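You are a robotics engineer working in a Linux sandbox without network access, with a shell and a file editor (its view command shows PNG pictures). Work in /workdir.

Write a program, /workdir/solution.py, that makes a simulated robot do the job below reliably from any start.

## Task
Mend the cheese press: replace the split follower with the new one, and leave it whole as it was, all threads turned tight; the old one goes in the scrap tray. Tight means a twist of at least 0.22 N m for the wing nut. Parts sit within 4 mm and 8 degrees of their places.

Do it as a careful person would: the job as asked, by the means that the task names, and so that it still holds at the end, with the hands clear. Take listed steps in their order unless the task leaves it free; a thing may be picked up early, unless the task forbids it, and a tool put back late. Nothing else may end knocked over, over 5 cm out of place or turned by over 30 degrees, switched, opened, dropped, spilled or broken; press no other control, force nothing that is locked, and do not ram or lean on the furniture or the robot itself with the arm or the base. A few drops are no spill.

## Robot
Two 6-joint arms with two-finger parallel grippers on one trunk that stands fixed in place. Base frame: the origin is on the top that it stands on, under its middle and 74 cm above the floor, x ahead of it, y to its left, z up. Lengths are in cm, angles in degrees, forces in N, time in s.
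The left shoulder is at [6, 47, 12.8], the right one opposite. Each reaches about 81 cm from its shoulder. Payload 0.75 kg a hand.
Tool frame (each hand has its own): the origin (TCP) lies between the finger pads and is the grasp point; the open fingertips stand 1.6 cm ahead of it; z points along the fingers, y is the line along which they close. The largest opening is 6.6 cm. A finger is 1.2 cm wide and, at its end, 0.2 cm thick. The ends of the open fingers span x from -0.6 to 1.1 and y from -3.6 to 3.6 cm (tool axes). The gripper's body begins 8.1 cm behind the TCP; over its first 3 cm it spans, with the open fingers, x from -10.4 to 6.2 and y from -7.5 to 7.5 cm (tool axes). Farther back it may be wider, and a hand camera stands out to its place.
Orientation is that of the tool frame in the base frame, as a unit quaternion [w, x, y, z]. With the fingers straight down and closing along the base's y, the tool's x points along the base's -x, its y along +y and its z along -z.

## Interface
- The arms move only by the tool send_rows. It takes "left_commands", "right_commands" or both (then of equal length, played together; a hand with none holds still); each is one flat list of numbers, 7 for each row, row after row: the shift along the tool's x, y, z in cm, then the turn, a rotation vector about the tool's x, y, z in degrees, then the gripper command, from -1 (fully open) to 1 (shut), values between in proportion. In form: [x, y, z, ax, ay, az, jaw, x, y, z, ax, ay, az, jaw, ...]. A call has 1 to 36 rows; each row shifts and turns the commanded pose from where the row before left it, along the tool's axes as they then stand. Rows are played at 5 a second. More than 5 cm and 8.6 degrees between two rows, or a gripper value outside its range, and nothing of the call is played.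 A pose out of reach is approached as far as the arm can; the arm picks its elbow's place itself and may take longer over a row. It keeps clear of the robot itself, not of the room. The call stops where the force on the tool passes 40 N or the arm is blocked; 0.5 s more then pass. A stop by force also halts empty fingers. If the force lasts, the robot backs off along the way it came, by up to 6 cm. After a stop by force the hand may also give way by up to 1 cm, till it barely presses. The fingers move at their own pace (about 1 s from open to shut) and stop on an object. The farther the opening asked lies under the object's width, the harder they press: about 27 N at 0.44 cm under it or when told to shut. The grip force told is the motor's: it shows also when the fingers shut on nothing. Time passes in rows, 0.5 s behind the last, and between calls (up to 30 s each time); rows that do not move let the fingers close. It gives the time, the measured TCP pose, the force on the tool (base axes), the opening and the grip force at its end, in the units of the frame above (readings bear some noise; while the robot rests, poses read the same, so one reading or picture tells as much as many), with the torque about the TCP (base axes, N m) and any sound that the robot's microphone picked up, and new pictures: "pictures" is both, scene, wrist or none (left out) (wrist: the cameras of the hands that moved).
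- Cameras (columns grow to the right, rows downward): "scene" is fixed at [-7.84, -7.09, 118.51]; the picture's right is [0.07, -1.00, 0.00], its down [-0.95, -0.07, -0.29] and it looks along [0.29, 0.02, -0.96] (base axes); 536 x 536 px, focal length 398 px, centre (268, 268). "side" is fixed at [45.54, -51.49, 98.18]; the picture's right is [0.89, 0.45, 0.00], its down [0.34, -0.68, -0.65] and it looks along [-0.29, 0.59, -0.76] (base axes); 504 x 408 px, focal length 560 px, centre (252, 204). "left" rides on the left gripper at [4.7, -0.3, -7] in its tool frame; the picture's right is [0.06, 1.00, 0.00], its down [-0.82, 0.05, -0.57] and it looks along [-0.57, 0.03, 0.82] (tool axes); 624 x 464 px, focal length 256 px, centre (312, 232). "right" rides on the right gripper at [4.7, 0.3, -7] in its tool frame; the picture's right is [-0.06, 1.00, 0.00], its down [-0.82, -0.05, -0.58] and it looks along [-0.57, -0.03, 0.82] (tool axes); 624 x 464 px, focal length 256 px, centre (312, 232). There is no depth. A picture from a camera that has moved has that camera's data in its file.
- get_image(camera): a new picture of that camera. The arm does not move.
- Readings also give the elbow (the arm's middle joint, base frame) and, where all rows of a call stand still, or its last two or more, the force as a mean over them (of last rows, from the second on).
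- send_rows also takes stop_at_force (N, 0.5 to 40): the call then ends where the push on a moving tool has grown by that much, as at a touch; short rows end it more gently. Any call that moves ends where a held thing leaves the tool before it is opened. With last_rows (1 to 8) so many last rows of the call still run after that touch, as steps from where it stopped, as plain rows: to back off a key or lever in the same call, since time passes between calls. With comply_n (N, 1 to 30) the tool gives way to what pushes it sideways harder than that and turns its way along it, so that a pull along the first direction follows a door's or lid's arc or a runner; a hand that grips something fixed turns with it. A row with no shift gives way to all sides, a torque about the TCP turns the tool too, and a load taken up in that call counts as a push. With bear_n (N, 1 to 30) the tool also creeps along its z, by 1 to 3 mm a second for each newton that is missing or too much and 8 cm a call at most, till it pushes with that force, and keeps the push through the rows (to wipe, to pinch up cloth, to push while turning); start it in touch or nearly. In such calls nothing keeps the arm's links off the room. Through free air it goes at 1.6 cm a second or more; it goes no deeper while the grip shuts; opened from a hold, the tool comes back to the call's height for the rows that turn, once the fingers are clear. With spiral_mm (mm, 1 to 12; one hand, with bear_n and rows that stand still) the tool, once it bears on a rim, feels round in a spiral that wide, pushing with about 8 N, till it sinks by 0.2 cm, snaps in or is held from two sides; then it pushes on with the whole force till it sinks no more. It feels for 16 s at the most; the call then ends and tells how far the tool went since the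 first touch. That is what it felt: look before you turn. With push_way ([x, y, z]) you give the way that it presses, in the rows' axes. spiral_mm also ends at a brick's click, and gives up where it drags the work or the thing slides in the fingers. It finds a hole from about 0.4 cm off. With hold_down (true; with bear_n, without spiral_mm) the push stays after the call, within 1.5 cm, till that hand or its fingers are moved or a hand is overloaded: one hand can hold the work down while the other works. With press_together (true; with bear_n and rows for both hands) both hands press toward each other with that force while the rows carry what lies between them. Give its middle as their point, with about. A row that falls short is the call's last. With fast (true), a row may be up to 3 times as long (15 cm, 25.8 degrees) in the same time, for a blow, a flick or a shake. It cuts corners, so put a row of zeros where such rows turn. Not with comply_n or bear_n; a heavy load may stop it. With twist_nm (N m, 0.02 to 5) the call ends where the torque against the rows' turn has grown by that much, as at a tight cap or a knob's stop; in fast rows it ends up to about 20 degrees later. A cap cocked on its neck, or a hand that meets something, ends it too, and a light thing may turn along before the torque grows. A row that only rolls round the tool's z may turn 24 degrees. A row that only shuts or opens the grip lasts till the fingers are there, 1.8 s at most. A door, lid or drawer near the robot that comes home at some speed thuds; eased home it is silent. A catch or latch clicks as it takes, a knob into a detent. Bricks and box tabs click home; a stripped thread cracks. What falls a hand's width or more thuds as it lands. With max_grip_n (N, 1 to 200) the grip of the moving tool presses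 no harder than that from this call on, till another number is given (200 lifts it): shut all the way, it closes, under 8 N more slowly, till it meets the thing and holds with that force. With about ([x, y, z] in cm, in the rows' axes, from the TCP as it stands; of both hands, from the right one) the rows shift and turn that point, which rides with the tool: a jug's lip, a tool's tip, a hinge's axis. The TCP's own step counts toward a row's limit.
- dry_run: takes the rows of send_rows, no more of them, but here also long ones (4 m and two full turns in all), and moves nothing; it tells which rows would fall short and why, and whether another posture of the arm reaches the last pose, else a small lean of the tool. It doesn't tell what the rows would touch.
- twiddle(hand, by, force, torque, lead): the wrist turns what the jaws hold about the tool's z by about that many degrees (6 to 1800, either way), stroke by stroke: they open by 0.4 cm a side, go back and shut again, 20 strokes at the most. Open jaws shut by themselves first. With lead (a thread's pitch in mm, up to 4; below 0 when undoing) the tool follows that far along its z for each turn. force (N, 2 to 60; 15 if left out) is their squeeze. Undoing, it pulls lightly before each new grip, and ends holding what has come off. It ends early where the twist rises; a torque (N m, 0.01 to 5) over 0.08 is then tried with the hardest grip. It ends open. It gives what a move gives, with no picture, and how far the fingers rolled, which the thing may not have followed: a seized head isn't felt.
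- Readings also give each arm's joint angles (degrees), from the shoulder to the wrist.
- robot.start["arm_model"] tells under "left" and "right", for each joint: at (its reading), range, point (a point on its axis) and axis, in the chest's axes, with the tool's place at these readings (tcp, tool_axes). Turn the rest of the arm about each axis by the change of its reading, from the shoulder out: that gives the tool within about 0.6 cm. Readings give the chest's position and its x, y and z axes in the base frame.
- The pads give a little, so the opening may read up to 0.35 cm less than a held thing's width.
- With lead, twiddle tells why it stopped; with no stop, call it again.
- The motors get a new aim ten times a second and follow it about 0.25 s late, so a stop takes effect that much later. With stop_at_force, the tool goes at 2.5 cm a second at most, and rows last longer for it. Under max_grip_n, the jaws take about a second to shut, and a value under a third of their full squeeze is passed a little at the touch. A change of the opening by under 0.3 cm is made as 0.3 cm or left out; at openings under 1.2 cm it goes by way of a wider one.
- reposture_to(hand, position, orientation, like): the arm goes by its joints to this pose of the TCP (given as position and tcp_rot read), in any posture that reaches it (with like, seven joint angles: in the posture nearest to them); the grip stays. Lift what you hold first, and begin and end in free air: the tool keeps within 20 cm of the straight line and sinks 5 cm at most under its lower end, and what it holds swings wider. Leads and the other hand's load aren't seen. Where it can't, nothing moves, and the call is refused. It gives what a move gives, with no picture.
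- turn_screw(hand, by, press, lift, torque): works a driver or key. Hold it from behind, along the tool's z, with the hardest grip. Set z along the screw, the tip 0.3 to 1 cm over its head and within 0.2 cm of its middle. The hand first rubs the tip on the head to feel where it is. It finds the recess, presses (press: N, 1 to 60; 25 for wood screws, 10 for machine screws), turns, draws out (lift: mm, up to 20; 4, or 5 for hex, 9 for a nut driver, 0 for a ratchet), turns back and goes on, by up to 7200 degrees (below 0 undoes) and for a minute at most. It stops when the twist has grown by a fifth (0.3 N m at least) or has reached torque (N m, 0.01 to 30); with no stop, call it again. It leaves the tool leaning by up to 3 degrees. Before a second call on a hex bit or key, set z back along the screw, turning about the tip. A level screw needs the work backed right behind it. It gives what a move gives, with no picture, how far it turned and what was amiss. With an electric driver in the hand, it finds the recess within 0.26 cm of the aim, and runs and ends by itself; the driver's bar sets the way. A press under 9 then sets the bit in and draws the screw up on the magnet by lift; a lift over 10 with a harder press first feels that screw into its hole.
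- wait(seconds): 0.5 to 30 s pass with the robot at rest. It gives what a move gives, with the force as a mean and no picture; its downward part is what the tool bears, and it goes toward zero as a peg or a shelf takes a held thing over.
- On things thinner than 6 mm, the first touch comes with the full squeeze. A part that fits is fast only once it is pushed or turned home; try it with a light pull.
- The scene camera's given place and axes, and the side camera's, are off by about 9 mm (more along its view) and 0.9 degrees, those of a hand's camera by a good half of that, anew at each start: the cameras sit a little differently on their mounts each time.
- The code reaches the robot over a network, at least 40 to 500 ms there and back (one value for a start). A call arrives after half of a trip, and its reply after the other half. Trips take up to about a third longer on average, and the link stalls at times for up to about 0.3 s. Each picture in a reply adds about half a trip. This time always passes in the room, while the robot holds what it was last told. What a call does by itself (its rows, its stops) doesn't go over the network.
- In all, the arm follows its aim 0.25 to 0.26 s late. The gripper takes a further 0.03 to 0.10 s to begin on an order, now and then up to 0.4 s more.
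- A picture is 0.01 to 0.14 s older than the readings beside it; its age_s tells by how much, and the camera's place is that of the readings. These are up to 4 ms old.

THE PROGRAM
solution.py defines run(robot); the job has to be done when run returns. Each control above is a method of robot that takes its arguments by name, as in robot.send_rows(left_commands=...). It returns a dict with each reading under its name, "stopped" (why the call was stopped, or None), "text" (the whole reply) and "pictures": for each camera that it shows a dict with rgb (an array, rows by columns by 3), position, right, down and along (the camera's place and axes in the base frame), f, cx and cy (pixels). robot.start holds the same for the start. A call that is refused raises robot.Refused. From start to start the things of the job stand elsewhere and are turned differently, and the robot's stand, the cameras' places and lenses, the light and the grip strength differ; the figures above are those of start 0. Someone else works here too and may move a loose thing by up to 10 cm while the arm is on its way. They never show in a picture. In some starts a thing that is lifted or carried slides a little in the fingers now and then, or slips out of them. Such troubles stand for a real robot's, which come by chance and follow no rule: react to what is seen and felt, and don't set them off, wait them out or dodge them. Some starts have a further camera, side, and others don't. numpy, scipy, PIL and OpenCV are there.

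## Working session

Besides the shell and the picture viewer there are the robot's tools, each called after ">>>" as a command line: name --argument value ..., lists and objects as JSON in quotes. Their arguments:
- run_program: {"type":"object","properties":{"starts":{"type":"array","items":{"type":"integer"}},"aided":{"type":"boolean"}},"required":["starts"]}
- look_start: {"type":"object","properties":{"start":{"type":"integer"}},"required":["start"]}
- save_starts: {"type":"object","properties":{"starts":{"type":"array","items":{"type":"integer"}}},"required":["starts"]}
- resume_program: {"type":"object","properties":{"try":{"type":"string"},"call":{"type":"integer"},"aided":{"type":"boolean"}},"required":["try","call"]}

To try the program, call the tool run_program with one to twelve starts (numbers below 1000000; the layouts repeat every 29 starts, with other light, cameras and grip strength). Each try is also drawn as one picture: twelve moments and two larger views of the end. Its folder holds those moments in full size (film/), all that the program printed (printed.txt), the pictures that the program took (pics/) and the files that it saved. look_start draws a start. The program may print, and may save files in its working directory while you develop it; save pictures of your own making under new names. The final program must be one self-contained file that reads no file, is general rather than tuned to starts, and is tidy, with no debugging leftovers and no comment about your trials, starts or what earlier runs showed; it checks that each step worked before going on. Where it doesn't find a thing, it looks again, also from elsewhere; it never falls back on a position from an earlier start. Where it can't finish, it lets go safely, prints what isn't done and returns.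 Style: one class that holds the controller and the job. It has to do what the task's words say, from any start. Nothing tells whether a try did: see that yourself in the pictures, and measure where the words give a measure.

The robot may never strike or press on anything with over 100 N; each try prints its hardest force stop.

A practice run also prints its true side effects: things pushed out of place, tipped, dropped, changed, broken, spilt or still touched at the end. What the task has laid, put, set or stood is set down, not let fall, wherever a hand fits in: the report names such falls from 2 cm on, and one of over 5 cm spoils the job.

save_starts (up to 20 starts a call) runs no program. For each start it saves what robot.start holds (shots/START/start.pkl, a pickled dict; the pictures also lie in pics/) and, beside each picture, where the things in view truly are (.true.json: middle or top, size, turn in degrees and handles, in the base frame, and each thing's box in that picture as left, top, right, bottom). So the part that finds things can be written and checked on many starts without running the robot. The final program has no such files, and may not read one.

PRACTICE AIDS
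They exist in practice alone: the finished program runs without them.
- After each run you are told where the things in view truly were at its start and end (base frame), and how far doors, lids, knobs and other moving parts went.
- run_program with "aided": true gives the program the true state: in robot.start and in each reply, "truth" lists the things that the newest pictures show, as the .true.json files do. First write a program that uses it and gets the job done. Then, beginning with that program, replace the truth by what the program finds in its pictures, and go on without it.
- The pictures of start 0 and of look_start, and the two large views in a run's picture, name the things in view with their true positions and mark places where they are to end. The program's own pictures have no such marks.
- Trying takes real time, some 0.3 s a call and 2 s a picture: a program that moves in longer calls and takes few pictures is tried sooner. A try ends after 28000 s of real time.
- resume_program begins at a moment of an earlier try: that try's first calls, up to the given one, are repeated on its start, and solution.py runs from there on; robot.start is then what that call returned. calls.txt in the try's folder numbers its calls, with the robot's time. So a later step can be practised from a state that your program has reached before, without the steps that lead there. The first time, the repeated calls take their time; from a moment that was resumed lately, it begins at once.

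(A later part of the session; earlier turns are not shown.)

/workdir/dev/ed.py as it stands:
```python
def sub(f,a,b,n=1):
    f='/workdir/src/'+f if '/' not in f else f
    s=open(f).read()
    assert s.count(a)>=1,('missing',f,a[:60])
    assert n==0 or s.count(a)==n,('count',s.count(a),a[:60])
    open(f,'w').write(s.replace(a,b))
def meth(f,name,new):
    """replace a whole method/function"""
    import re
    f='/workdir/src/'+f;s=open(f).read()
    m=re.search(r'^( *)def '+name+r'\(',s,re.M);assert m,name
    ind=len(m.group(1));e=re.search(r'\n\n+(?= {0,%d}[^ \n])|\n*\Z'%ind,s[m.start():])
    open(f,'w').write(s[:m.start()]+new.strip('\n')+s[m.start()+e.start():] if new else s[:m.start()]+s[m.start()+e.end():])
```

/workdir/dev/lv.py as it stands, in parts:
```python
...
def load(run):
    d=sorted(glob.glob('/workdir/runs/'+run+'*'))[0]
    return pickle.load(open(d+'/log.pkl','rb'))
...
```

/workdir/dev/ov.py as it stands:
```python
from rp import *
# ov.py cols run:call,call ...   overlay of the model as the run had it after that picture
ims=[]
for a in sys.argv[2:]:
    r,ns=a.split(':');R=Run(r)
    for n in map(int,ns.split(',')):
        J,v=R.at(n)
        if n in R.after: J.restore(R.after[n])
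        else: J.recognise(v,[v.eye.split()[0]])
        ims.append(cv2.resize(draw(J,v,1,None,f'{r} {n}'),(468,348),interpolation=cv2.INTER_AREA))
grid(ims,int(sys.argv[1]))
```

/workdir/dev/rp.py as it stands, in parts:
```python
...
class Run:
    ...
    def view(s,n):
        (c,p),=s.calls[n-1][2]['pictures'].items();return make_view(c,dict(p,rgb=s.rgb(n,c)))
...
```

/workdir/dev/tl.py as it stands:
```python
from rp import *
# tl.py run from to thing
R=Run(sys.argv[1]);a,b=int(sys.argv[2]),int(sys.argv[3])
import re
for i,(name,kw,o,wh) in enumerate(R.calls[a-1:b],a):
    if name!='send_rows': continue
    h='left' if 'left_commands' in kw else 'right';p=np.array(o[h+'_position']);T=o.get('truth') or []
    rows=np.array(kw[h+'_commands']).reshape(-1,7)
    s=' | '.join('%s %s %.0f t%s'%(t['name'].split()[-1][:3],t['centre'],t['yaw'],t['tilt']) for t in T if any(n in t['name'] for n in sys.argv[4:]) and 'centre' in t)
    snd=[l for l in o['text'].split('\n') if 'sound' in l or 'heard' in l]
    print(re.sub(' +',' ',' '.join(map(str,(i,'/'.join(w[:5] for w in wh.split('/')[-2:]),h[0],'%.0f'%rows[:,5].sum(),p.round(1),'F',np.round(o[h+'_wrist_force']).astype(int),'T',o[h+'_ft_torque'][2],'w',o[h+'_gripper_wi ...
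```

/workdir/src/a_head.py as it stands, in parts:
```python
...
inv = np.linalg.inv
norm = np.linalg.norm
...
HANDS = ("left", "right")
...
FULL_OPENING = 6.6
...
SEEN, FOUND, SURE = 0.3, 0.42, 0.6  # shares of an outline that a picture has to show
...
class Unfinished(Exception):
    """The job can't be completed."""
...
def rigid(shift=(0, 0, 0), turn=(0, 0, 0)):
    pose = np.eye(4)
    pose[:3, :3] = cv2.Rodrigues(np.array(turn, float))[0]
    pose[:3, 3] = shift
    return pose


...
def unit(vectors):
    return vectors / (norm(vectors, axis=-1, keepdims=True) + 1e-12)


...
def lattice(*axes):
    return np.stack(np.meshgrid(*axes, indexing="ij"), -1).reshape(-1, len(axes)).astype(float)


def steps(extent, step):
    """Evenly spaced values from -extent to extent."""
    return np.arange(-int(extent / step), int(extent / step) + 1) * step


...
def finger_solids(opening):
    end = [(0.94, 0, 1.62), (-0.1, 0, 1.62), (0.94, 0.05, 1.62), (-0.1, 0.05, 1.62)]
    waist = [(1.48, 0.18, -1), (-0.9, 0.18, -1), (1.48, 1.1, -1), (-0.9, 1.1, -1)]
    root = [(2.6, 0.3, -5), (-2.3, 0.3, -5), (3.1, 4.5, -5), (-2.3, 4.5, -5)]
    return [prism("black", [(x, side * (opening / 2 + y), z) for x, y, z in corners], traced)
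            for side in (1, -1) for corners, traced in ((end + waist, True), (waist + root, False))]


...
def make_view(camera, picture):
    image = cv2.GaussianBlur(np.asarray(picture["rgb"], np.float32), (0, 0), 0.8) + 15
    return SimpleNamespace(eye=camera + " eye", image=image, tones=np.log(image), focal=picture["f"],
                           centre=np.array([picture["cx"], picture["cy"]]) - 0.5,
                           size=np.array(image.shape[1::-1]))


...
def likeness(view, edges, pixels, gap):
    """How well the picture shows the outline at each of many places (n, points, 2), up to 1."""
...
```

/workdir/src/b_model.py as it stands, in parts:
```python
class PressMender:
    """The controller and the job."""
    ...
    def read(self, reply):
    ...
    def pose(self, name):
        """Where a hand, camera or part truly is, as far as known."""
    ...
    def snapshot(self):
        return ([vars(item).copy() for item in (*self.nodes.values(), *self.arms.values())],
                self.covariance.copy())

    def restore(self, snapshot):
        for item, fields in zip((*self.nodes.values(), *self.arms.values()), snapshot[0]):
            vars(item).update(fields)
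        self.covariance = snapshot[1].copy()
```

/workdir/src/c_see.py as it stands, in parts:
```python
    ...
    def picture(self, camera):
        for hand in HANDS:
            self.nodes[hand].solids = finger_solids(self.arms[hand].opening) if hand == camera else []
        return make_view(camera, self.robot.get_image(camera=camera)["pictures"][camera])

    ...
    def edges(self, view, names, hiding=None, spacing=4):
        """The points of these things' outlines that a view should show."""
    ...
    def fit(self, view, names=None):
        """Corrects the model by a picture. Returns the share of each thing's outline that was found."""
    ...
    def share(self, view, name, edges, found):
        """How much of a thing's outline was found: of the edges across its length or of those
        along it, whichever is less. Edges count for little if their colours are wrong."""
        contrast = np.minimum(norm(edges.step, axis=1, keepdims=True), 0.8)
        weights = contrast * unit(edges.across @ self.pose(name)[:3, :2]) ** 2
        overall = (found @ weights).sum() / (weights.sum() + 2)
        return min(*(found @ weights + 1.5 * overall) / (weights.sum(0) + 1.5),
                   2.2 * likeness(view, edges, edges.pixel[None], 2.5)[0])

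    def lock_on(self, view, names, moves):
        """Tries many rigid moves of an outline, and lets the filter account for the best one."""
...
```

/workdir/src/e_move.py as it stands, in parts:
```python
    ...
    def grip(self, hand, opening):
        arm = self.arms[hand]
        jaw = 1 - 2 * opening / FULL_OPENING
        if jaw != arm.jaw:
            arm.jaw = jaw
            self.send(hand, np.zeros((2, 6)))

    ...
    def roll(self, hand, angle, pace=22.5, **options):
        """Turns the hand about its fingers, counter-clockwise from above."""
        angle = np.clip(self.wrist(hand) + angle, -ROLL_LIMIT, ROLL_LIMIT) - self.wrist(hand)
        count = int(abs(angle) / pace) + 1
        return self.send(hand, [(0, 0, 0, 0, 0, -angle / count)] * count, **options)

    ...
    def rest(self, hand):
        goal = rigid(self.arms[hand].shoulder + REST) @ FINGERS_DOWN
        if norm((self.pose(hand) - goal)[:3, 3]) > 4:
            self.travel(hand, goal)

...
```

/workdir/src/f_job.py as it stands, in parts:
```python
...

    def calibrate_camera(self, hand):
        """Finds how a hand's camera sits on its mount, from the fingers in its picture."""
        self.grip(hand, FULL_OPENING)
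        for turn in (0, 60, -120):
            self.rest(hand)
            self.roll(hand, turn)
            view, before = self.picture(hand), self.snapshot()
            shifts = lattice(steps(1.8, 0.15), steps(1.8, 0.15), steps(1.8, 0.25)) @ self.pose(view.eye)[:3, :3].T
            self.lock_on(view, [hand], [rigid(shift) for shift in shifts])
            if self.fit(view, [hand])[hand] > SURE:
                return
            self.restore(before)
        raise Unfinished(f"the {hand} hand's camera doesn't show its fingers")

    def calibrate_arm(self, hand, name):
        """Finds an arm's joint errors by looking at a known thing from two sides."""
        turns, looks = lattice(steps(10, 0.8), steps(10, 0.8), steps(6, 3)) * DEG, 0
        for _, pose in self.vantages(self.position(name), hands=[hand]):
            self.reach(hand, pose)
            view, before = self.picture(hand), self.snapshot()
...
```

View /tmp/a.png

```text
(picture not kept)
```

```bash
cd /workdir/dev; export OMP_NUM_THREADS=1; ls ../shots | wc -l; cat > cal.py <<'E'
from rp import *
def cases():
    seen=set()
    for d in sorted(glob.glob('/workdir/runs/0[123]*'),reverse=True):
        s=int(d.split('start')[-1])
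        if s in seen or not glob.glob(d+'/log.pkl') or d.split('/')[-1]<'012': continue
        seen.add(s);R=Run(d.split('/')[-1])
        for sn in R.snaps[:4]:
            if 'calibrate_camera' in sn[2]:
                J=PressMender(SimpleNamespace(start=R.start));h=sn[1];J.nodes[h].solids=finger_solids(6.6)
                k=sn[0]-2
                while 'left_position' not in R.calls[k][2]: k-=1
                J.read(R.calls[k][2]);J.nodes[h].solids=finger_solids(J.arms[h].opening)
                yield s,h,J,R.view(sn[0])
    for d in sorted(glob.glob('/workdir/shots/*')):
        s=int(d.split('/')[-1])
        if s in seen: continue
        st=pickle.load(open(d+'/start.pkl','rb'))
        for h in HANDS:
            J=PressMender(SimpleNamespace(start=st));J.nodes[h].solids=finger_solids(J.arms[h].opening)
            yield s,h,J,make_view(h,st['pictures'][h])
if __name__=='__main__':
  A=[]
  for s,h,J,v in cases():
    b=J.snapshot();m0=J.nodes[h+' eye'].local;ax=J.pose(v.eye)[:3,:3].T
    def go(sh):
        J.lock_on(v,[h],[rigid(x) for x in sh@ax]);r=J.fit(v,[h])[h];g=(inv(m0)@J.nodes[h+' eye'].local)[:3,3];J.restore(b);return r,g
    old=go(lattice(steps(1.8,.15),steps(1.8,.15),steps(1.8,.25)))
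    t=time.time();ms=[go(lattice(steps(2,.1),steps(2,.1),[d])) for d in steps(3,.5)];t=time.time()-t
    new=max(ms,key=first);wrong=max([m[0] for m in ms if norm(m[1]-new[1])>.3]+[0]);A.append([new[0],wrong,*new[1]])
    if new[0]<.85 or norm(new[1]-old[1])>.12 or wrong>new[0]-.15: print(s,h,'old %.2f'%old[0],old[1],'new %.2f'%new[0],new[1],'wrong %.2f'%wrong,'%.1fs'%t,flush=True)
  A=np.array(A);print(len(A),A.mean(0),A.std(0),A.min(0),A.max(0))
E
timeout 560 python3 cal.py
```

```text
29
1023 right old 0.79 [-0.25  0.39 -1.03] new 0.79 [-0.25  0.39 -1.03] wrong 0.59 1.1s
1006 right old 0.70 [-0.51 -0.1  -0.82] new 0.72 [-0.51 -0.11 -0.78] wrong 0.71 1.1s
184 left old 0.74 [0.27 0.45 0.58] new 0.74 [0.27 0.45 0.58] wrong 0.48 1.1s
155 left old 0.82 [0.2  0.66 0.59] new 0.82 [0.2  0.66 0.59] wrong 0.51 1.1s
126 left old 0.75 [ 0.34  0.06 -0.2 ] new 0.76 [ 0.34  0.06 -0.19] wrong 0.49 1.2s
123 right old 0.78 [ 0.11  0.06 -0.06] new 0.78 [ 0.11  0.06 -0.06] wrong 0.59 1.2s
121 left old 0.73 [ 0.51 -0.1  -0.57] new 0.73 [ 0.51 -0.1  -0.57] wrong 0.42 1.1s
142 left old 0.69 [-0.08 -0.38  0.13] new 0.69 [-0.08 -0.38  0.14] wrong 0.49 1.2s
92 left old 0.63 [-0.31  0.17 -1.48] new 0.63 [-0.31  0.18 -1.49] wrong 0.39 1.2s
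113 left old 0.67 [-0.05  0.19  0.96] new 0.67 [-0.05  0.19  0.97] wrong 0.50 1.2s
101 left old 0.85 [ 0.17 -0.24 -0.37] new 0.85 [ 0.17 -0.24 -0.36] wrong 0.60 1.1s
106 left old 0.84 [-0.06 -0.54 -0.31] new 0.85 [-0.06 -0.54 -0.3 ] wrong 0.46 1.2s
41 left old 0.77 [ 0.57 -0.23 -0.1 ] new 0.77 [ 0.57 -0.23 -0.1 ] wrong 0.53 1.2s
39 left old 0.79 [ 0.01 -0.12  0.5 ] new 0.79 [ 0.01 -0.12  0.5 ] wrong 0.50 1.2s
34 left old 0.50 [-0.25  0.43  0.75] new 0.50 [-0.25  0.43  0.75] wrong 0.39 1.1s
55 left old 0.71 [0.37 0.19 0.16] new 0.71 [0.37 0.19 0.16] wrong 0.51 1.2s
40 right old 0.84 [ 0.08 -0.1  -0.67] new 0.85 [ 0.08 -0.1  -0.66] wrong 0.54 1.2s
53 left old 0.84 [-0.02  0.07  0.21] new 0.84 [-0.02  0.06  0.22] wrong 0.63 1.1s
37 right old 0.83 [-0.15 -0.22 -0.32] new 0.83 [-0.15 -0.22 -0.32] wrong 0.63 1.2s
36 left old 0.85 [-0.59  0.22 -0.78] new 0.85 [-0.59  0.22 -0.77] wrong 0.66 1.2s
10 left old 0.77 [-0.19  0.24  0.24] new 0.77 [-0.18  0.24  0.24] wrong 0.48 1.2s
23 left old 0.84 [ 0.05  0.25 -0.16] new 0.85 [ 0.05  0.24 -0.15] wrong 0.58 1.2s
5 left old 0.57 [-0.2  -0.34  0.57] new 0.57 [-0.2  -0.34  0.58] wrong 0.38 1.0s
6 right old 0.83 [-0.13  0.15 -0.01] new 0.84 [-0.13  0.15 -0.  ] wrong 0.65 1.2s
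229 [ 0.93  0.59 -0.02 -0.06  0.06] [0.08 0.07 0.31 0.3  0.66] [ 0.5   0.38 -1.02 -0.91 -1.53] [1.   0.71 0.88 0.87 1.91]
```

```bash
cd /workdir/dev; export OMP_NUM_THREADS=1; cat > q.py <<'E'
from cal import *
import rp
def share(self, view, name, edges, found):
    contrast = np.minimum(norm(edges.step, axis=1, keepdims=True), 0.8)
    weights = contrast * unit(edges.across @ self.pose(name)[:3, :2]) ** 2
    overall = (found @ weights).sum() / (weights.sum() + 2)
    return min((found @ weights + 1.5 * overall) / (weights.sum(0) + 1.5))
PressMender.share=share
A=[]
for s,h,J,v in cases():
    b=J.snapshot();E=J.nodes[h+' eye'];m0=E.local;ax=J.pose(v.eye)[:3,:3].T
    moves=[rigid(x) for x in lattice(steps(1.8,.1),steps(1.8,.1),[0])@ax]
    def go(d):
        E.local=m0@rigid((0,0,d))
        J.lock_on(v,[h],moves);r=J.fit(v,[h])[h];g=(inv(m0)@E.local)[:3,3];J.restore(b);return r,g
    t=time.time();ms=[go(d) for d in steps(2.5,.5)];t=time.time()-t
    new=max(ms,key=first);wrong=max([m[0] for m in ms if norm(m[1]-new[1])>.3]+[0]);n=sum(norm(m[1]-new[1])<.3 for m in ms);A.append([new[0],wrong,n,*new[1]])
    if new[0]<.88 or wrong>new[0]-.15 or s==1006: print(s,h,'new %.2f'%new[0],new[1],n,'wrong %.2f'%wrong,'%.1fs'%t,flush=True)
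A=np.array(A);print(len(A),A.mean(0),A.std(0),A.min(0),A.max(0))
E
timeout 560 python3 q.py
```

```text
1006 left new 1.00 [-0.16 -0.25 -1.11] 5 wrong 0.66 0.8s
1006 right new 1.00 [-0.8   0.21 -1.78] 3 wrong 0.72 0.9s
184 left new 0.81 [0.27 0.45 0.58] 3 wrong 0.63 0.8s
155 left new 0.85 [0.2  0.66 0.59] 3 wrong 0.56 0.8s
155 right new 0.84 [-1.02 -0.33 -0.3 ] 3 wrong 0.62 0.8s
126 left new 0.79 [ 0.34  0.06 -0.19] 4 wrong 0.62 0.7s
121 left new 0.83 [ 0.51 -0.1  -0.57] 3 wrong 0.56 0.8s
120 left new 0.87 [0.05 0.45 0.43] 3 wrong 0.66 0.8s
142 left new 0.78 [-0.08 -0.38  0.13] 4 wrong 0.53 0.7s
101 left new 0.85 [ 0.17 -0.25 -0.35] 5 wrong 0.60 0.8s
101 right new 0.87 [ 0.1  -0.36  1.07] 5 wrong 0.61 0.8s
41 left new 0.77 [ 0.57 -0.24 -0.1 ] 3 wrong 0.53 0.8s
39 left new 0.79 [ 0.01 -0.12  0.5 ] 3 wrong 0.61 0.8s
34 left new 0.74 [-0.25  0.43  0.75] 2 wrong 0.65 0.8s
33 left new 0.88 [-0.02  0.42 -0.48] 5 wrong 0.69 0.8s
55 left new 0.77 [0.37 0.19 0.17] 4 wrong 0.54 0.8s
62 left new 0.86 [ 0.38 -0.06  0.5 ] 5 wrong 0.50 0.7s
10 left new 0.80 [-0.19  0.24  0.24] 3 wrong 0.64 0.8s
5 left new 0.83 [-0.2  -0.33  0.57] 3 wrong 0.46 0.7s
229 [ 0.97  0.63  4.18 -0.02 -0.06  0.05] [0.05 0.07 1.09 0.31 0.3  0.67] [ 0.74  0.33  2.   -1.02 -0.91 -1.78] [1.   0.81 7.   0.88 0.87 1.92]
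```

```bash
cd /workdir/dev; export OMP_NUM_THREADS=1; cat ed.py; cat > q.py <<'E'
from ed import *
meth('f_job.py','calibrate_camera','''    def calibrate_camera(self, hand):
        """Finds how a hand's camera sits on its mount, from the fingers in its picture."""
        self.grip(hand, FULL_OPENING)
        for turn, enough in ((0, 0.85), (60, 0.8), (-120, SURE)):  # each turn brings another background
            self.rest(hand)
            self.roll(hand, turn)
            view, before, matches = self.picture(hand), self.snapshot(), []
            shifts = lattice(steps(1.8, 0.1), steps(1.8, 0.1), [0]) @ self.pose(view.eye)[:3, :3].T
            for depth in steps(3, 0.5):
                self.nodes[view.eye].local = self.nodes[view.eye].local @ rigid((0, 0, depth))
                self.lock_on(view, [hand], [rigid(shift) for shift in shifts])
                matches.append((self.fit(view, [hand])[hand], self.snapshot()))
                self.restore(before)
            share, model = max(matches, key=first)
            if share > enough:
                self.restore(model)
                return
        raise Unfinished(f"the {hand} hand's camera doesn't show its fingers")
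''')
sub('c_see.py','''        along it, whichever is less. Edges count for little if their colours are wrong."""''','''        along it, whichever is less. Things count for little if their colours are wrong; the fingers
        may be seen against anything."""''')
sub('c_see.py','''        return min(*(found @ weights + 1.5 * overall) / (weights.sum(0) + 1.5),
                   2.2 * likeness(view, edges, edges.pixel[None], 2.5)[0])''','''        return min(*(found @ weights + 1.5 * overall) / (weights.sum(0) + 1.5),
                   1 if name in HANDS else 2.2 * likeness(view, edges, edges.pixel[None], 2.5)[0])''')
E
grep -q "each turn brings" ../src/f_job.py || python3 q.py; grep -n "each turn brings" ../src/f_job.py; grep -n "may be seen against" ../src/c_see.py; python3 tl.py 033_start1013 246 327 'split follower' 'cheese mould' 2>&1 | cut -c1-200
```

```text
def sub(f,a,b,n=1):
    f='/workdir/src/'+f if '/' not in f else f
    s=open(f).read()
    assert s.count(a)>=1,('missing',f,a[:60])
    assert n==0 or s.count(a)==n,('count',s.count(a),a[:60])
    open(f,'w').write(s.replace(a,b))
def meth(f,name,new):
    """replace a whole method/function"""
    import re
    f='/workdir/src/'+f;s=open(f).read()
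    m=re.search(r'^( *)def '+name+r'\(',s,re.M);assert m,name
    ind=len(m.group(1));e=re.search(r'\n\n+(?= {0,%d}[^ \n])|\n*\Z'%ind,s[m.start():])
    open(f,'w').write(s[:m.start()]+new.strip('\n')+s[m.start()+e.start():] if new else s[:m.start()]+s[m.start()+e.end():])
6:        for turn, enough in ((0, 0.85), (60, 0.8), (-120, SURE)):  # each turn brings another background
101:        may be seen against anything."""
246 take/move r 0 [16.3 8.3 13.3] F [1 1 -3] T 0.02 w 4.99 | mou [16.5 8.0 7.4] 87 t0 | fol [16.5 8.0 10.5] 87 t0 
248 settl/move r -0 [16.3 8.4 11.7] F [0 -4 -3] T 0.05 w 4.99 | mou [16.5 8.0 7.4] 87 t0 | fol [16.5 8.0 10.5] 87 t0 
249 settl/move r -0 [16.3 8.4 11.9] F [2 10 2] T -0.01 w 4.99 | mou [16.5 8.0 7.4] 87 t0 | fol [16.5 8.0 10.5] 87 t0 
250 take/grip r 0 [16.3 8.4 11.9] F [1 6 2] T -0.03 w 2.08 | mou [16.5 8.0 7.4] 87 t0 | fol [16.5 8.1 10.6] 87 t0 
252 rise/move r 0 [16.2 8.4 15.7] F [0 -1 -3] T -0.02 w 2.08 | mou [16.5 8.0 7.4] 87 t0 | fol [16.4 8.1 14.4] 87 t0 
254 reach/trave r -48 [14.9 0.5 27. ] F [1 0 -1] T 0.03 w 0.0 | mou [16.5 8.0 7.4] 87 t0 | fol [15.0 3.4 12.9] 92 t0 stopped in row 8 (right hand): the held thing left the tool; the commanded pose is 
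255 back_/grip r 0 [14.9 0.4 26.9] F [1 7 5] T -0.05 w 6.6 | mou [16.5 8.0 7.4] 87 t0 | fol [15.0 3.4 12.9] 92 t0 
256 rise/move r 0 [14.9 0.4 30.8] F [-1 -6 -6] T -0.03 w 6.6 | mou [16.5 8.0 7.4] 87 t0 | fol [15.0 3.4 12.9] 92 t0 
257 rest/trave r 56 [30.4 -47.1 31.2] F [2 1 2] T -0.01 w 6.6 | mou [16.5 8.0 7.4] 87 t0 | fol [15.0 3.4 12.9] 92 t0 
258 reach/trave l 75 [16.2 12. 28.7] F [3 -13 7] T -0.02 w 6.55 | mou [16.5 8.0 7.4] 87 t0 | fol [15.0 3.4 12.9] 92 t0 
260 reach/trave l -0 [16.4 12.1 29.2] F [1 -2 -1] T 0.02 w 6.55 | mou [16.5 8.0 7.4] 87 t0 | fol [15.0 3.4 12.9] 92 t0 
262 reach/trave l 15 [17.3 12.4 24.2] F [-1 2 -4] T 0.0 w 6.55 | mou [16.5 8.0 7.4] 87 t0 | fol [15.0 3.4 12.9] 92 t0 
264 reach/trave l -45 [14.8 11.5 19.4] F [0 0 0] T 0.02 w 6.55 | mou [16.5 8.0 7.4] 87 t0 | fol [15.0 3.4 12.9] 92 t0 
266 take/grip r 0 [30.4 -47.1 31.2] F [4 0 5] T -0.01 w 4.99 | mou [16.5 8.0 7.4] 87 t0 | fol [15.0 3.4 12.9] 92 t0 
267 rest/trave l -45 [29.3 47.7 31.5] F [2 0 1] T -0.02 w 6.55 | mou [16.5 8.0 7.4] 87 t0 | fol [15.0 3.4 12.9] 92 t0 
268 reach/trave r -56 [15.8 8.3 17.6] F [3 15 5] T -0.04 w 4.99 | mou [16.5 8.0 7.4] 87 t0 | fol [15.0 3.4 12.9] 92 t0 
270 back_/grip r 0 [15.9 8.2 17.7] F [0 -2 -1] T 0.03 w 6.6 | mou [16.5 8.0 7.4] 87 t0 | fol [15.0 3.4 12.9] 92 t0 
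271 rise/move r 0 [15.9 8.5 20. ] F [-2 -13 -7] T 0.07 w 6.6 | mou [16.5 8.0 7.4] 87 t0 | fol [15.0 3.4 12.9] 92 t0 
272 rest/trave r 55 [30.5 -47.2 30.8] F [-5 -2 -7] T 0.03 w 6.6 | mou [16.5 8.0 7.4] 87 t0 | fol [15.0 3.4 12.9] 92 t0 
273 reach/trave l 75 [16.3 11.8 28.6] F [4 -12 7] T -0.01 w 6.55 | mou [16.5 8.0 7.4] 87 t0 | fol [15.0 3.4 12.9] 92 t0 
275 reach/trave l -0 [16.3 12.1 29.3] F [3 -8 5] T 0.01 w 6.55 | mou [16.5 8.0 7.4] 87 t0 | fol [15.0 3.4 12.9] 92 t0 
277 reach/trave l 15 [16.6 12.3 24.3] F [4 -10 5] T 0.01 w 6.55 | mou [16.5 8.0 7.4] 87 t0 | fol [15.0 3.4 12.9] 92 t0 
279 reach/trave l -45 [14.6 12.5 19.5] F [0 -2 1] T 0.01 w 6.55 | mou [16.5 8.0 7.4] 87 t0 | fol [15.0 3.4 12.9] 92 t0 
281 take/grip r 0 [30.5 -47.2 31. ] F [4 0 5] T 0.0 w 4.99 | mou [16.5 8.0 7.4] 87 t0 | fol [15.0 3.4 12.9] 92 t0 
282 rest/trave l -45 [29.1 47.7 31.4] F [0 0 0] T 0.0 w 6.55 | mou [16.5 8.0 7.4] 87 t0 | fol [15.0 3.4 12.9] 92 t0 
283 reach/trave r -56 [16.2 8.6 18.7] F [2 17 5] T -0.04 w 4.99 | mou [16.5 8.0 7.4] 87 t0 | fol [15.0 3.4 12.9] 92 t0 
285 take/move r 0 [16.1 8. 15. ] F [0 2 -1] T 0.05 w 4.99 | mou [16.5 8.0 7.4] 87 t0 | fol [15.0 3.4 12.9] 92 t0 
287 back_/grip r 0 [16. 8.1 15.1] F [1 5 -1] T -0.04 w 6.6 | mou [16.5 8.0 7.4] 87 t0 | fol [15.0 3.4 12.9] 92 t0 
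288 rise/move r 0 [16. 8. 19.1] F [0 -11 -6] T 0.08 w 6.6 | mou [16.5 8.0 7.4] 87 t0 | fol [15.0 3.4 12.9] 92 t0 
289 rest/trave r 55 [30.3 -47.4 31.2] F [-2 0 0] T 0.02 w 6.6 | mou [16.5 8.0 7.4] 87 t0 | fol [15.0 3.4 12.9] 92 t0 
290 reach/trave l 90 [17.1 12.2 23.8] F [3 -9 5] T 0.03 w 6.55 | mou [16.5 8.0 7.4] 87 t0 | fol [15.0 3.4 12.9] 92 t0 
292 reach/trave l -15 [16.4 12.6 24.2] F [0 0 -2] T -0.03 w 6.55 | mou [16.5 8.0 7.4] 87 t0 | fol [15.0 3.4 12.9] 92 t0 
294 take/grip r 0 [30.3 -47.3 31.1] F [-4 1 -5] T 0.0 w 4.99 | mou [16.5 8.0 7.4] 87 t0 | fol [15.0 3.4 12.9] 92 t0 
295 rest/trave l -75 [29.4 47.5 31.3] F [3 0 1] T -0.04 w 6.55 | mou [16.5 8.0 7.4] 87 t0 | fol [15.0 3.4 12.9] 92 t0 
296 reach/trave r -56 [15.6 9.7 17.9] F [-1 -1 -3] T 0.04 w 4.99 | mou [16.5 8.0 7.4] 87 t0 | fol [15.0 3.4 12.9] 92 t0 
298 back_/grip r 0 [15.6 9.7 18. ] F [1 11 1] T -0.02 w 6.6 | mou [16.5 8.0 7.4] 87 t0 | fol [15.0 3.4 12.9] 92 t0 
299 rise/move r 0 [15.6 9.6 21.7] F [0 5 1] T -0.06 w 6.6 | mou [16.5 8.0 7.4] 87 t0 | fol [15.0 3.4 12.9] 92 t0 
300 rest/trave r 56 [30.4 -47.2 31.1] F [1 1 0] T -0.1 w 6.6 | mou [16.5 8.0 7.4] 87 t0 | fol [15.0 3.4 12.9] 92 t0 
301 reach/trave l 60 [14.8 13. 23.8] F [2 -5 3] T 0.04 w 6.55 | mou [16.5 8.0 7.4] 87 t0 | fol [15.0 3.4 12.9] 92 t0 
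303 reach/trave l -0 [15. 13. 24.1] F [3 -7 4] T 0.03 w 6.55 | mou [16.5 8.0 7.4] 87 t0 | fol [15.0 3.4 12.9] 92 t0 
305 take/grip r 0 [30.4 -47.2 31. ] F [6 1 6] T 0.01 w 4.99 | mou [16.5 8.0 7.4] 87 t0 | fol [15.0 3.4 12.9] 92 t0 
306 rest/trave l -60 [29.4 47.4 31.5] F [-1 0 -2] T -0.01 w 6.55 | mou [16.5 8.0 7.4] 87 t0 | fol [15.0 3.4 12.9] 92 t0 
307 reach/trave r -133 [14.4 9.6 17.6] F [0 1 -3] T 0.02 w 4.99 | mou [16.5 8.0 7.4] 87 t0 | fol [15.0 3.4 12.9] 92 t0 
309 take/move r 0 [15.3 7.8 14.5] F [1 8 3] T -0.03 w 4.99 | mou [16.5 8.0 7.4] 87 t0 | fol [15.0 3.4 12.9] 92 t0 
311 settl/move r -1 [15.4 8.3 13.7] F [2 12 10] T -0.05 w 4.89 | mou [16.2 7.4 7.4] 89 t0 | fol [15.6 4.4 13.8] 104 t50 
312 settl/move r -0 [15.4 7.9 13.6] F [0 1 12] T -0.11 w 4.81 | mou [16.2 7.3 7.5] 89 t2 | fol [15.6 4.1 13.8] 104 t49 
313 settl/move r -1 [15.4 7.9 13.6] F [2 10 20] T -0.18 w 4.81 | mou [16.3 7.3 7.5] 89 t1 | fol [15.6 4.2 13.8] 104 t49 
314 back_/grip r 0 [15.9 8.2 13.9] F [3 10 21] T -0.14 w 6.34 | mou [16.3 7.2 7.7] 89 t3 | fol [15.5 3.9 13.9] 103 t48 
315 rise/move r 0 [15.6 7.4 14.6] F [-2 -12 -5] T 0.01 w 6.58 | mou [16.1 7.5 7.4] 91 t0 | fol [15.1 3.1 15.0] 106 t54 
316 take/grip l 0 [29.4 47.4 31.5] F [3 0 5] T -0.03 w 4.97 | mou [16.1 7.5 7.4] 91 t0 | fol [15.1 3.2 15.1] 108 t54 
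317 rest/trave r 134 [30.4 -47. 31.1] F [1 0 0] T -0.02 w 6.6 | mou [16.1 7.5 7.4] 91 t0 | fol [17.6 -10.3 1.6] 58 t0 heard: thud
318 reach/trave l 184 [16.5 8.4 18.5] F [4 -12 4] T -0.06 w 4.97 | mou [16.1 7.5 7.4] 91 t0 | fol [17.6 -10.3 1.6] 58 t0 
320 take/move l -0 [16.7 8.4 14.1] F [-2 1 -2] T 0.01 w 4.97 | mou [16.1 7.5 7.4] 91 t0 | fol [17.6 -10.3 1.6] 58 t0 
322 settl/move l 1 [16.7 8.2 12. ] F [3 -8 1] T -0.01 w 4.97 | mou [16.1 7.5 7.4] 91 t0 | fol [17.6 -10.3 1.6] 58 t0 
323 take/grip l 0 [16.8 8.2 12. ] F [2 -4 -1] T 0.02 w 0.0 | mou [16.1 7.5 7.4] 91 t0 | fol [17.6 -10.3 1.6] 58 t0 
324 back_/grip l 0 [16.8 8.2 12. ] F [1 -3 1] T 0.04 w 6.6 | mou [16.1 7.5 7.4] 91 t0 | fol [17.6 -10.3 1.6] 58 t0 
325 rise/move l -0 [16.8 8.4 15.8] F [0 -2 -2] T 0.0 w 6.6 | mou [16.1 7.5 7.4] 91 t0 | fol [17.6 -10.3 1.6] 58 t0 
326 rest/trave l -185 [29.3 47.7 31.5] F [9 0 6] T -0.05 w 6.6 | mou [16.1 7.5 7.4] 91 t0 | fol [17.6 -10.3 1.6] 58 t0 
327 rest/trave l 0 [29.3 47.7 31.5] F [0 0 0] T 0.0 w 6.6 | mou [16.1 7.5 7.4] 91 t0 | fol [17.6 -10.3 1.6] 58 t0 
```

```bash
cd /workdir/runs/033_start1013; grep -E "FIT (2[5-9][0-9]|3[0-2][0-9]) |SEARCH|TAKE|!!!!" printed.txt | sed -n '/FIT 25/,$p' | sed -E 's/\| (base|bar|block|mould|first nut|second nut|tray|new follower) \[[^]]*\]( y-?[0-9.]+)?//g; s/ +/ /g' | cut -c1-200
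```

```text
 FIT 251 bring/take {'bar': 0.75, 'base': 0.74, 'mould': 0.61, 'pan': 0.94, 'right': 0.68, 'split ': 0.7} | split follower [ 0.6 -0.02 -0.05]
 FIT 253 bring/take {'bar': 0.85, 'base': 0.81, 'block': 0.42, 'mould': 0.59, 'pan': 0.83, 'right': 0.61, 'split ': 0.41} | split follower [ 0.63 0.01 -0.05]
 FIT 253 bring/take/refit {'bar': 0.85, 'base': 0.81, 'block': 0.42, 'mould': 0.59, 'pan': 0.83, 'right': 0.63, 'split ': 0.48} | split follower [ 0.62 -0.01 -0.01] tilt 1.1/0
 SEARCH 253 bring/take/search_nearby split follower 0.43 | split follower [ 0.61 0. -0.03] 
!!!! Setback 254 the split follower slipped out of the fingers
 SEARCH 259 seek/seek/look_for/find base 0.65 
 SEARCH 259 seek/seek/look_for/search_nearby base 0.66 
 SEARCH 261 seek/seek/look_for/find base 0.68 
 SEARCH 261 seek/seek/look_for/search_nearby base 0.68 
 SEARCH 263 seek/look_for/find split follower 0.53 | split follower [ 2.25 -7.41 -8.45] 
 SEARCH 263 seek/look_for/find split follower 0.68 | split follower [ 2. 4.53 -0.44] tilt 7.5/0 
 SEARCH 263 seek/look_for/search_nearby split follower 0.39 | split follower [ 2.06 5.67 -2.35] 
 SEARCH 265 seek/look_for/find split follower 0.32 | split follower [ 1.93 -1.24 -2.32] 
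 SEARCH 265 seek/look_for/find split follower 0.27 | split follower [ 2.31 4.58 -1.72] tilt 11.7/0 
 SEARCH 265 seek/look_for/search_nearby split follower 0.45 | split follower [ 1.35 4.45 -2.35] 
TAKE 265 split follower ('right', 330, 14) (14, 0) to tray [0. 0. 0.4] tilt 0
 FIT 269 bring/take {'bar': 0.87, 'base': 0.5, 'block': 0.63, 'first ': 0.44, 'mould': 0.51, 'pan': 0.28, 'right': 1.0, 'split ': 0.11} | split follower [ 1.38 4.47 -2.35]
 FIT 269 bring/take/refit {'bar': 0.87, 'base': 0.54, 'block': 0.63, 'first ': 0.44, 'mould': 0.51, 'pan': 0.25, 'right': 1.0, 'split ': 0.13} | split follower [ 1.44 4.04 -2.35]
 SEARCH 269 bring/take/search_nearby split follower 0.17 | split follower [ 1.46 3.99 -2.35] 
!!!! Setback 269 the split follower isn't seen where it should be
 SEARCH 274 seek/seek/look_for/find base 0.62 
 SEARCH 274 seek/seek/look_for/search_nearby base 0.62 
 SEARCH 276 seek/seek/look_for/find base 0.65 
 SEARCH 276 seek/seek/look_for/search_nearby base 0.65 
 SEARCH 278 seek/look_for/find split follower 0.32 | split follower [-10.41 -0.55 -3.35] 
 SEARCH 278 seek/look_for/find split follower 0.37 | split follower [ 2.24 -6.16 -8.1 ] tilt 1.5/0 
 SEARCH 278 seek/look_for/search_nearby split follower 0.47 | split follower [ 1.84 5.61 -2.35] 
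 SEARCH 280 seek/look_for/find split follower 0.38 | split follower [ 1.91 4.25 -2.32] 
 SEARCH 280 seek/look_for/find split follower 0.59 | split follower [ 1.92 4.72 -1.09] tilt 4.6/0 
 SEARCH 280 seek/look_for/search_nearby split follower 0.29 | split follower [ 0.91 5.84 -2.35] 
TAKE 280 split follower ('right', 330, 14) (14, 0) to tray [0. 0. 0.4] tilt 5
 FIT 284 bring/take {'bar': 0.58, 'base': 0.67, 'block': 0.35, 'first ': 0.56, 'mould': 0.57, 'pan': 0.32, 'right': 0.95, 'split ': 0.28} | split follower [ 1.88 4.68 -1.14] tilt 4.0/0
 FIT 284 bring/take/refit {'bar': 0.58, 'base': 0.69, 'block': 0.35, 'first ': 0.52, 'mould': 0.6, 'pan': 0.32, 'right': 0.95, 'split ': 0.58} | split follower [ 1.77 4.44 -1.03] tilt 4.7/0
 FIT 286 bring/take {'bar': 0.82, 'base': 0.31, 'first ': 0.38, 'mould': 0.27, 'pan': 0.01, 'right': 0.93, 'split ': 0.18} | split follower [ 1.76 4.43 -1.04] tilt 4.3/0
 FIT 286 bring/take/refit {'bar': 0.82, 'base': 0.39, 'first ': 0.34, 'mould': 0.36, 'pan': 0.01, 'right': 0.93, 'split ': 0.21} | split follower [ 1.53 4.12 -1.03] tilt 4.2/0
 SEARCH 286 bring/take/search_nearby split follower 0.20 | split follower [ 3.29 3.63 -1.03] tilt 4.7/0 
!!!! Setback 286 the split follower isn't seen where it should be
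 SEARCH 291 seek/look_for/find split follower 0.43 | split follower [ 1.94 4.51 -2.31] 
 SEARCH 291 seek/look_for/find split follower 0.69 | split follower [ 1.94 4.51 -0.42] tilt 8.6/0 
 SEARCH 293 seek/look_for/find split follower 0.42 | split follower [ 1.65 5.63 -2.32] 
 SEARCH 293 seek/look_for/find split follower 0.45 | split follower [ 1.45 5.83 -1.52] tilt 8.3/0 
TAKE 293 split follower ('right', 330, 31) (31, 0) to tray [-0. -0. 0.4] tilt 8
 FIT 297 bring/take {'bar': 0.68, 'base': 0.72, 'mould': 0.65, 'pan': 0.34, 'right': 0.98, 'split ': 0.05} | split follower [ 1.43 5.82 -1.56] tilt 8.6/0
 FIT 297 bring/take/refit {'bar': 0.68, 'base': 0.74, 'mould': 0.65, 'pan': 0.42, 'right': 0.98, 'split ': 0.14} | split follower [ 1.81 5.98 -1.5 ] tilt 9.1/0
 SEARCH 297 bring/take/search_nearby split follower 0.36 | split follower [ 2.74 6.21 -1.52] tilt 8.3/0 
!!!! Setback 297 the split follower isn't seen where it should be
 SEARCH 302 seek/look_for/find split follower 0.48 | split follower [ 4.3 -7.85 -8.43] 
 SEARCH 302 seek/look_for/find split follower 0.51 | split follower [ 1.22 5.7 -2.72] tilt 6.1/0 
 SEARCH 304 seek/look_for/find split follower 0.36 | split follower [ 1.94 4.42 -2.31] 
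 SEARCH 304 seek/look_for/find split follower 0.52 | split follower [ 0.89 5.72 -2.11] tilt 20.2/0 
TAKE 304 split follower ('right', 45, 21) (21, 0) to tray [0. 0. 0.4] tilt 20
 FIT 308 bring/take {'bar': 0.44, 'base': 0.54, 'block': 0.7, 'first ': 0.64, 'mould': 0.28, 'pan': 0.08, 'right': 0.94, 'split ': 0.12} | split follower [ 0.8 5.79 -2.09] tilt 21.6/0
 FIT 308 bring/take/refit {'bar': 0.49, 'base': 0.53, 'block': 0.7, 'first ': 0.71, 'mould': 0.28, 'pan': 0.09, 'right': 0.94, 'split ': 0.07} | split follower [ 0.77 5.75 -2.13] tilt 20.4/0
 SEARCH 308 bring/take/search_nearby split follower 0.57 | split follower [ 1.29 4.01 -2.11] tilt 20.2/0 
 FIT 310 bring/take {'bar': 0.68, 'base': 0.28, 'block': 0.77, 'mould': 0.33, 'pan': 0.04, 'right': 0.88, 'split ': 0.31} | split follower [ 1.16 4.03 -2.11] tilt 20.2/0
 FIT 310 bring/take/refit {'bar': 0.68, 'base': 0.3, 'block': 0.77, 'mould': 0.34, 'pan': 0.05, 'right': 0.88, 'split ': 0.16} | split follower [ 1.06 3.78 -2.11] tilt 20.2/0
 SEARCH 310 bring/take/search_nearby split follower 0.22 | split follower [ 1. 3.8 -2.11] tilt 20.2/0 
!!!! Setback 313 the right hand met something
TAKE 315 split follower ('left', 90, 31) (31, 0) to tray [0. 0. 0.4] tilt 20
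 FIT 319 bring/take {'bar': 0.97, 'base': 0.55, 'left': 0.88, 'mould': 0.1, 'pan': 0.14, 'split ': 0.38, 'tray': 0.77} | split follower [-1.15 17.69 9.19] tilt 20.2/0 
 FIT 319 bring/take/refit {'bar': 0.96, 'base': 0.55, 'left': 0.88, 'mould': 0.12, 'new fo': 0.0, 'pan': 0.14, 'split ': 0.38, 'tray': 0.78} | split follower [-1.07 17.7 9.19] tilt 20.2/0 
 SEARCH 319 bring/take/search_nearby split follower 0.20 | split follower [-2.01 17.21 9.19] tilt 20.2/0 
 FIT 321 bring/take {'bar': 0.82, 'base': 0.47, 'left': 0.97, 'mould': 0.09, 'pan': 0.0, 'split ': 0.35, 'tray': 0.86} | split follower [-1.03 17.6 9.19] tilt 20.2/0 
 FIT 321 bring/take/refit {'bar': 0.84, 'base': 0.47, 'left': 0.97, 'mould': 0.09, 'pan': 0.0, 'split ': 0.51, 'tray': 0.92} | split follower [-0.99 17.54 9.19] tilt 20.2/0 
 SEARCH 321 bring/take/search_nearby split follower 0.34 | split follower [-1.26 18.35 9.19] tilt 20.2/0 
!!!! Setback 323 the fingers missed the split follower
!!!! Unfinished 323 the fingers missed the split follower
```

```bash
cd /workdir/dev; export OMP_NUM_THREADS=1; python3 ov.py 3 033_start1013:259,263,265,269,286,321
```

```text
(no output)
```

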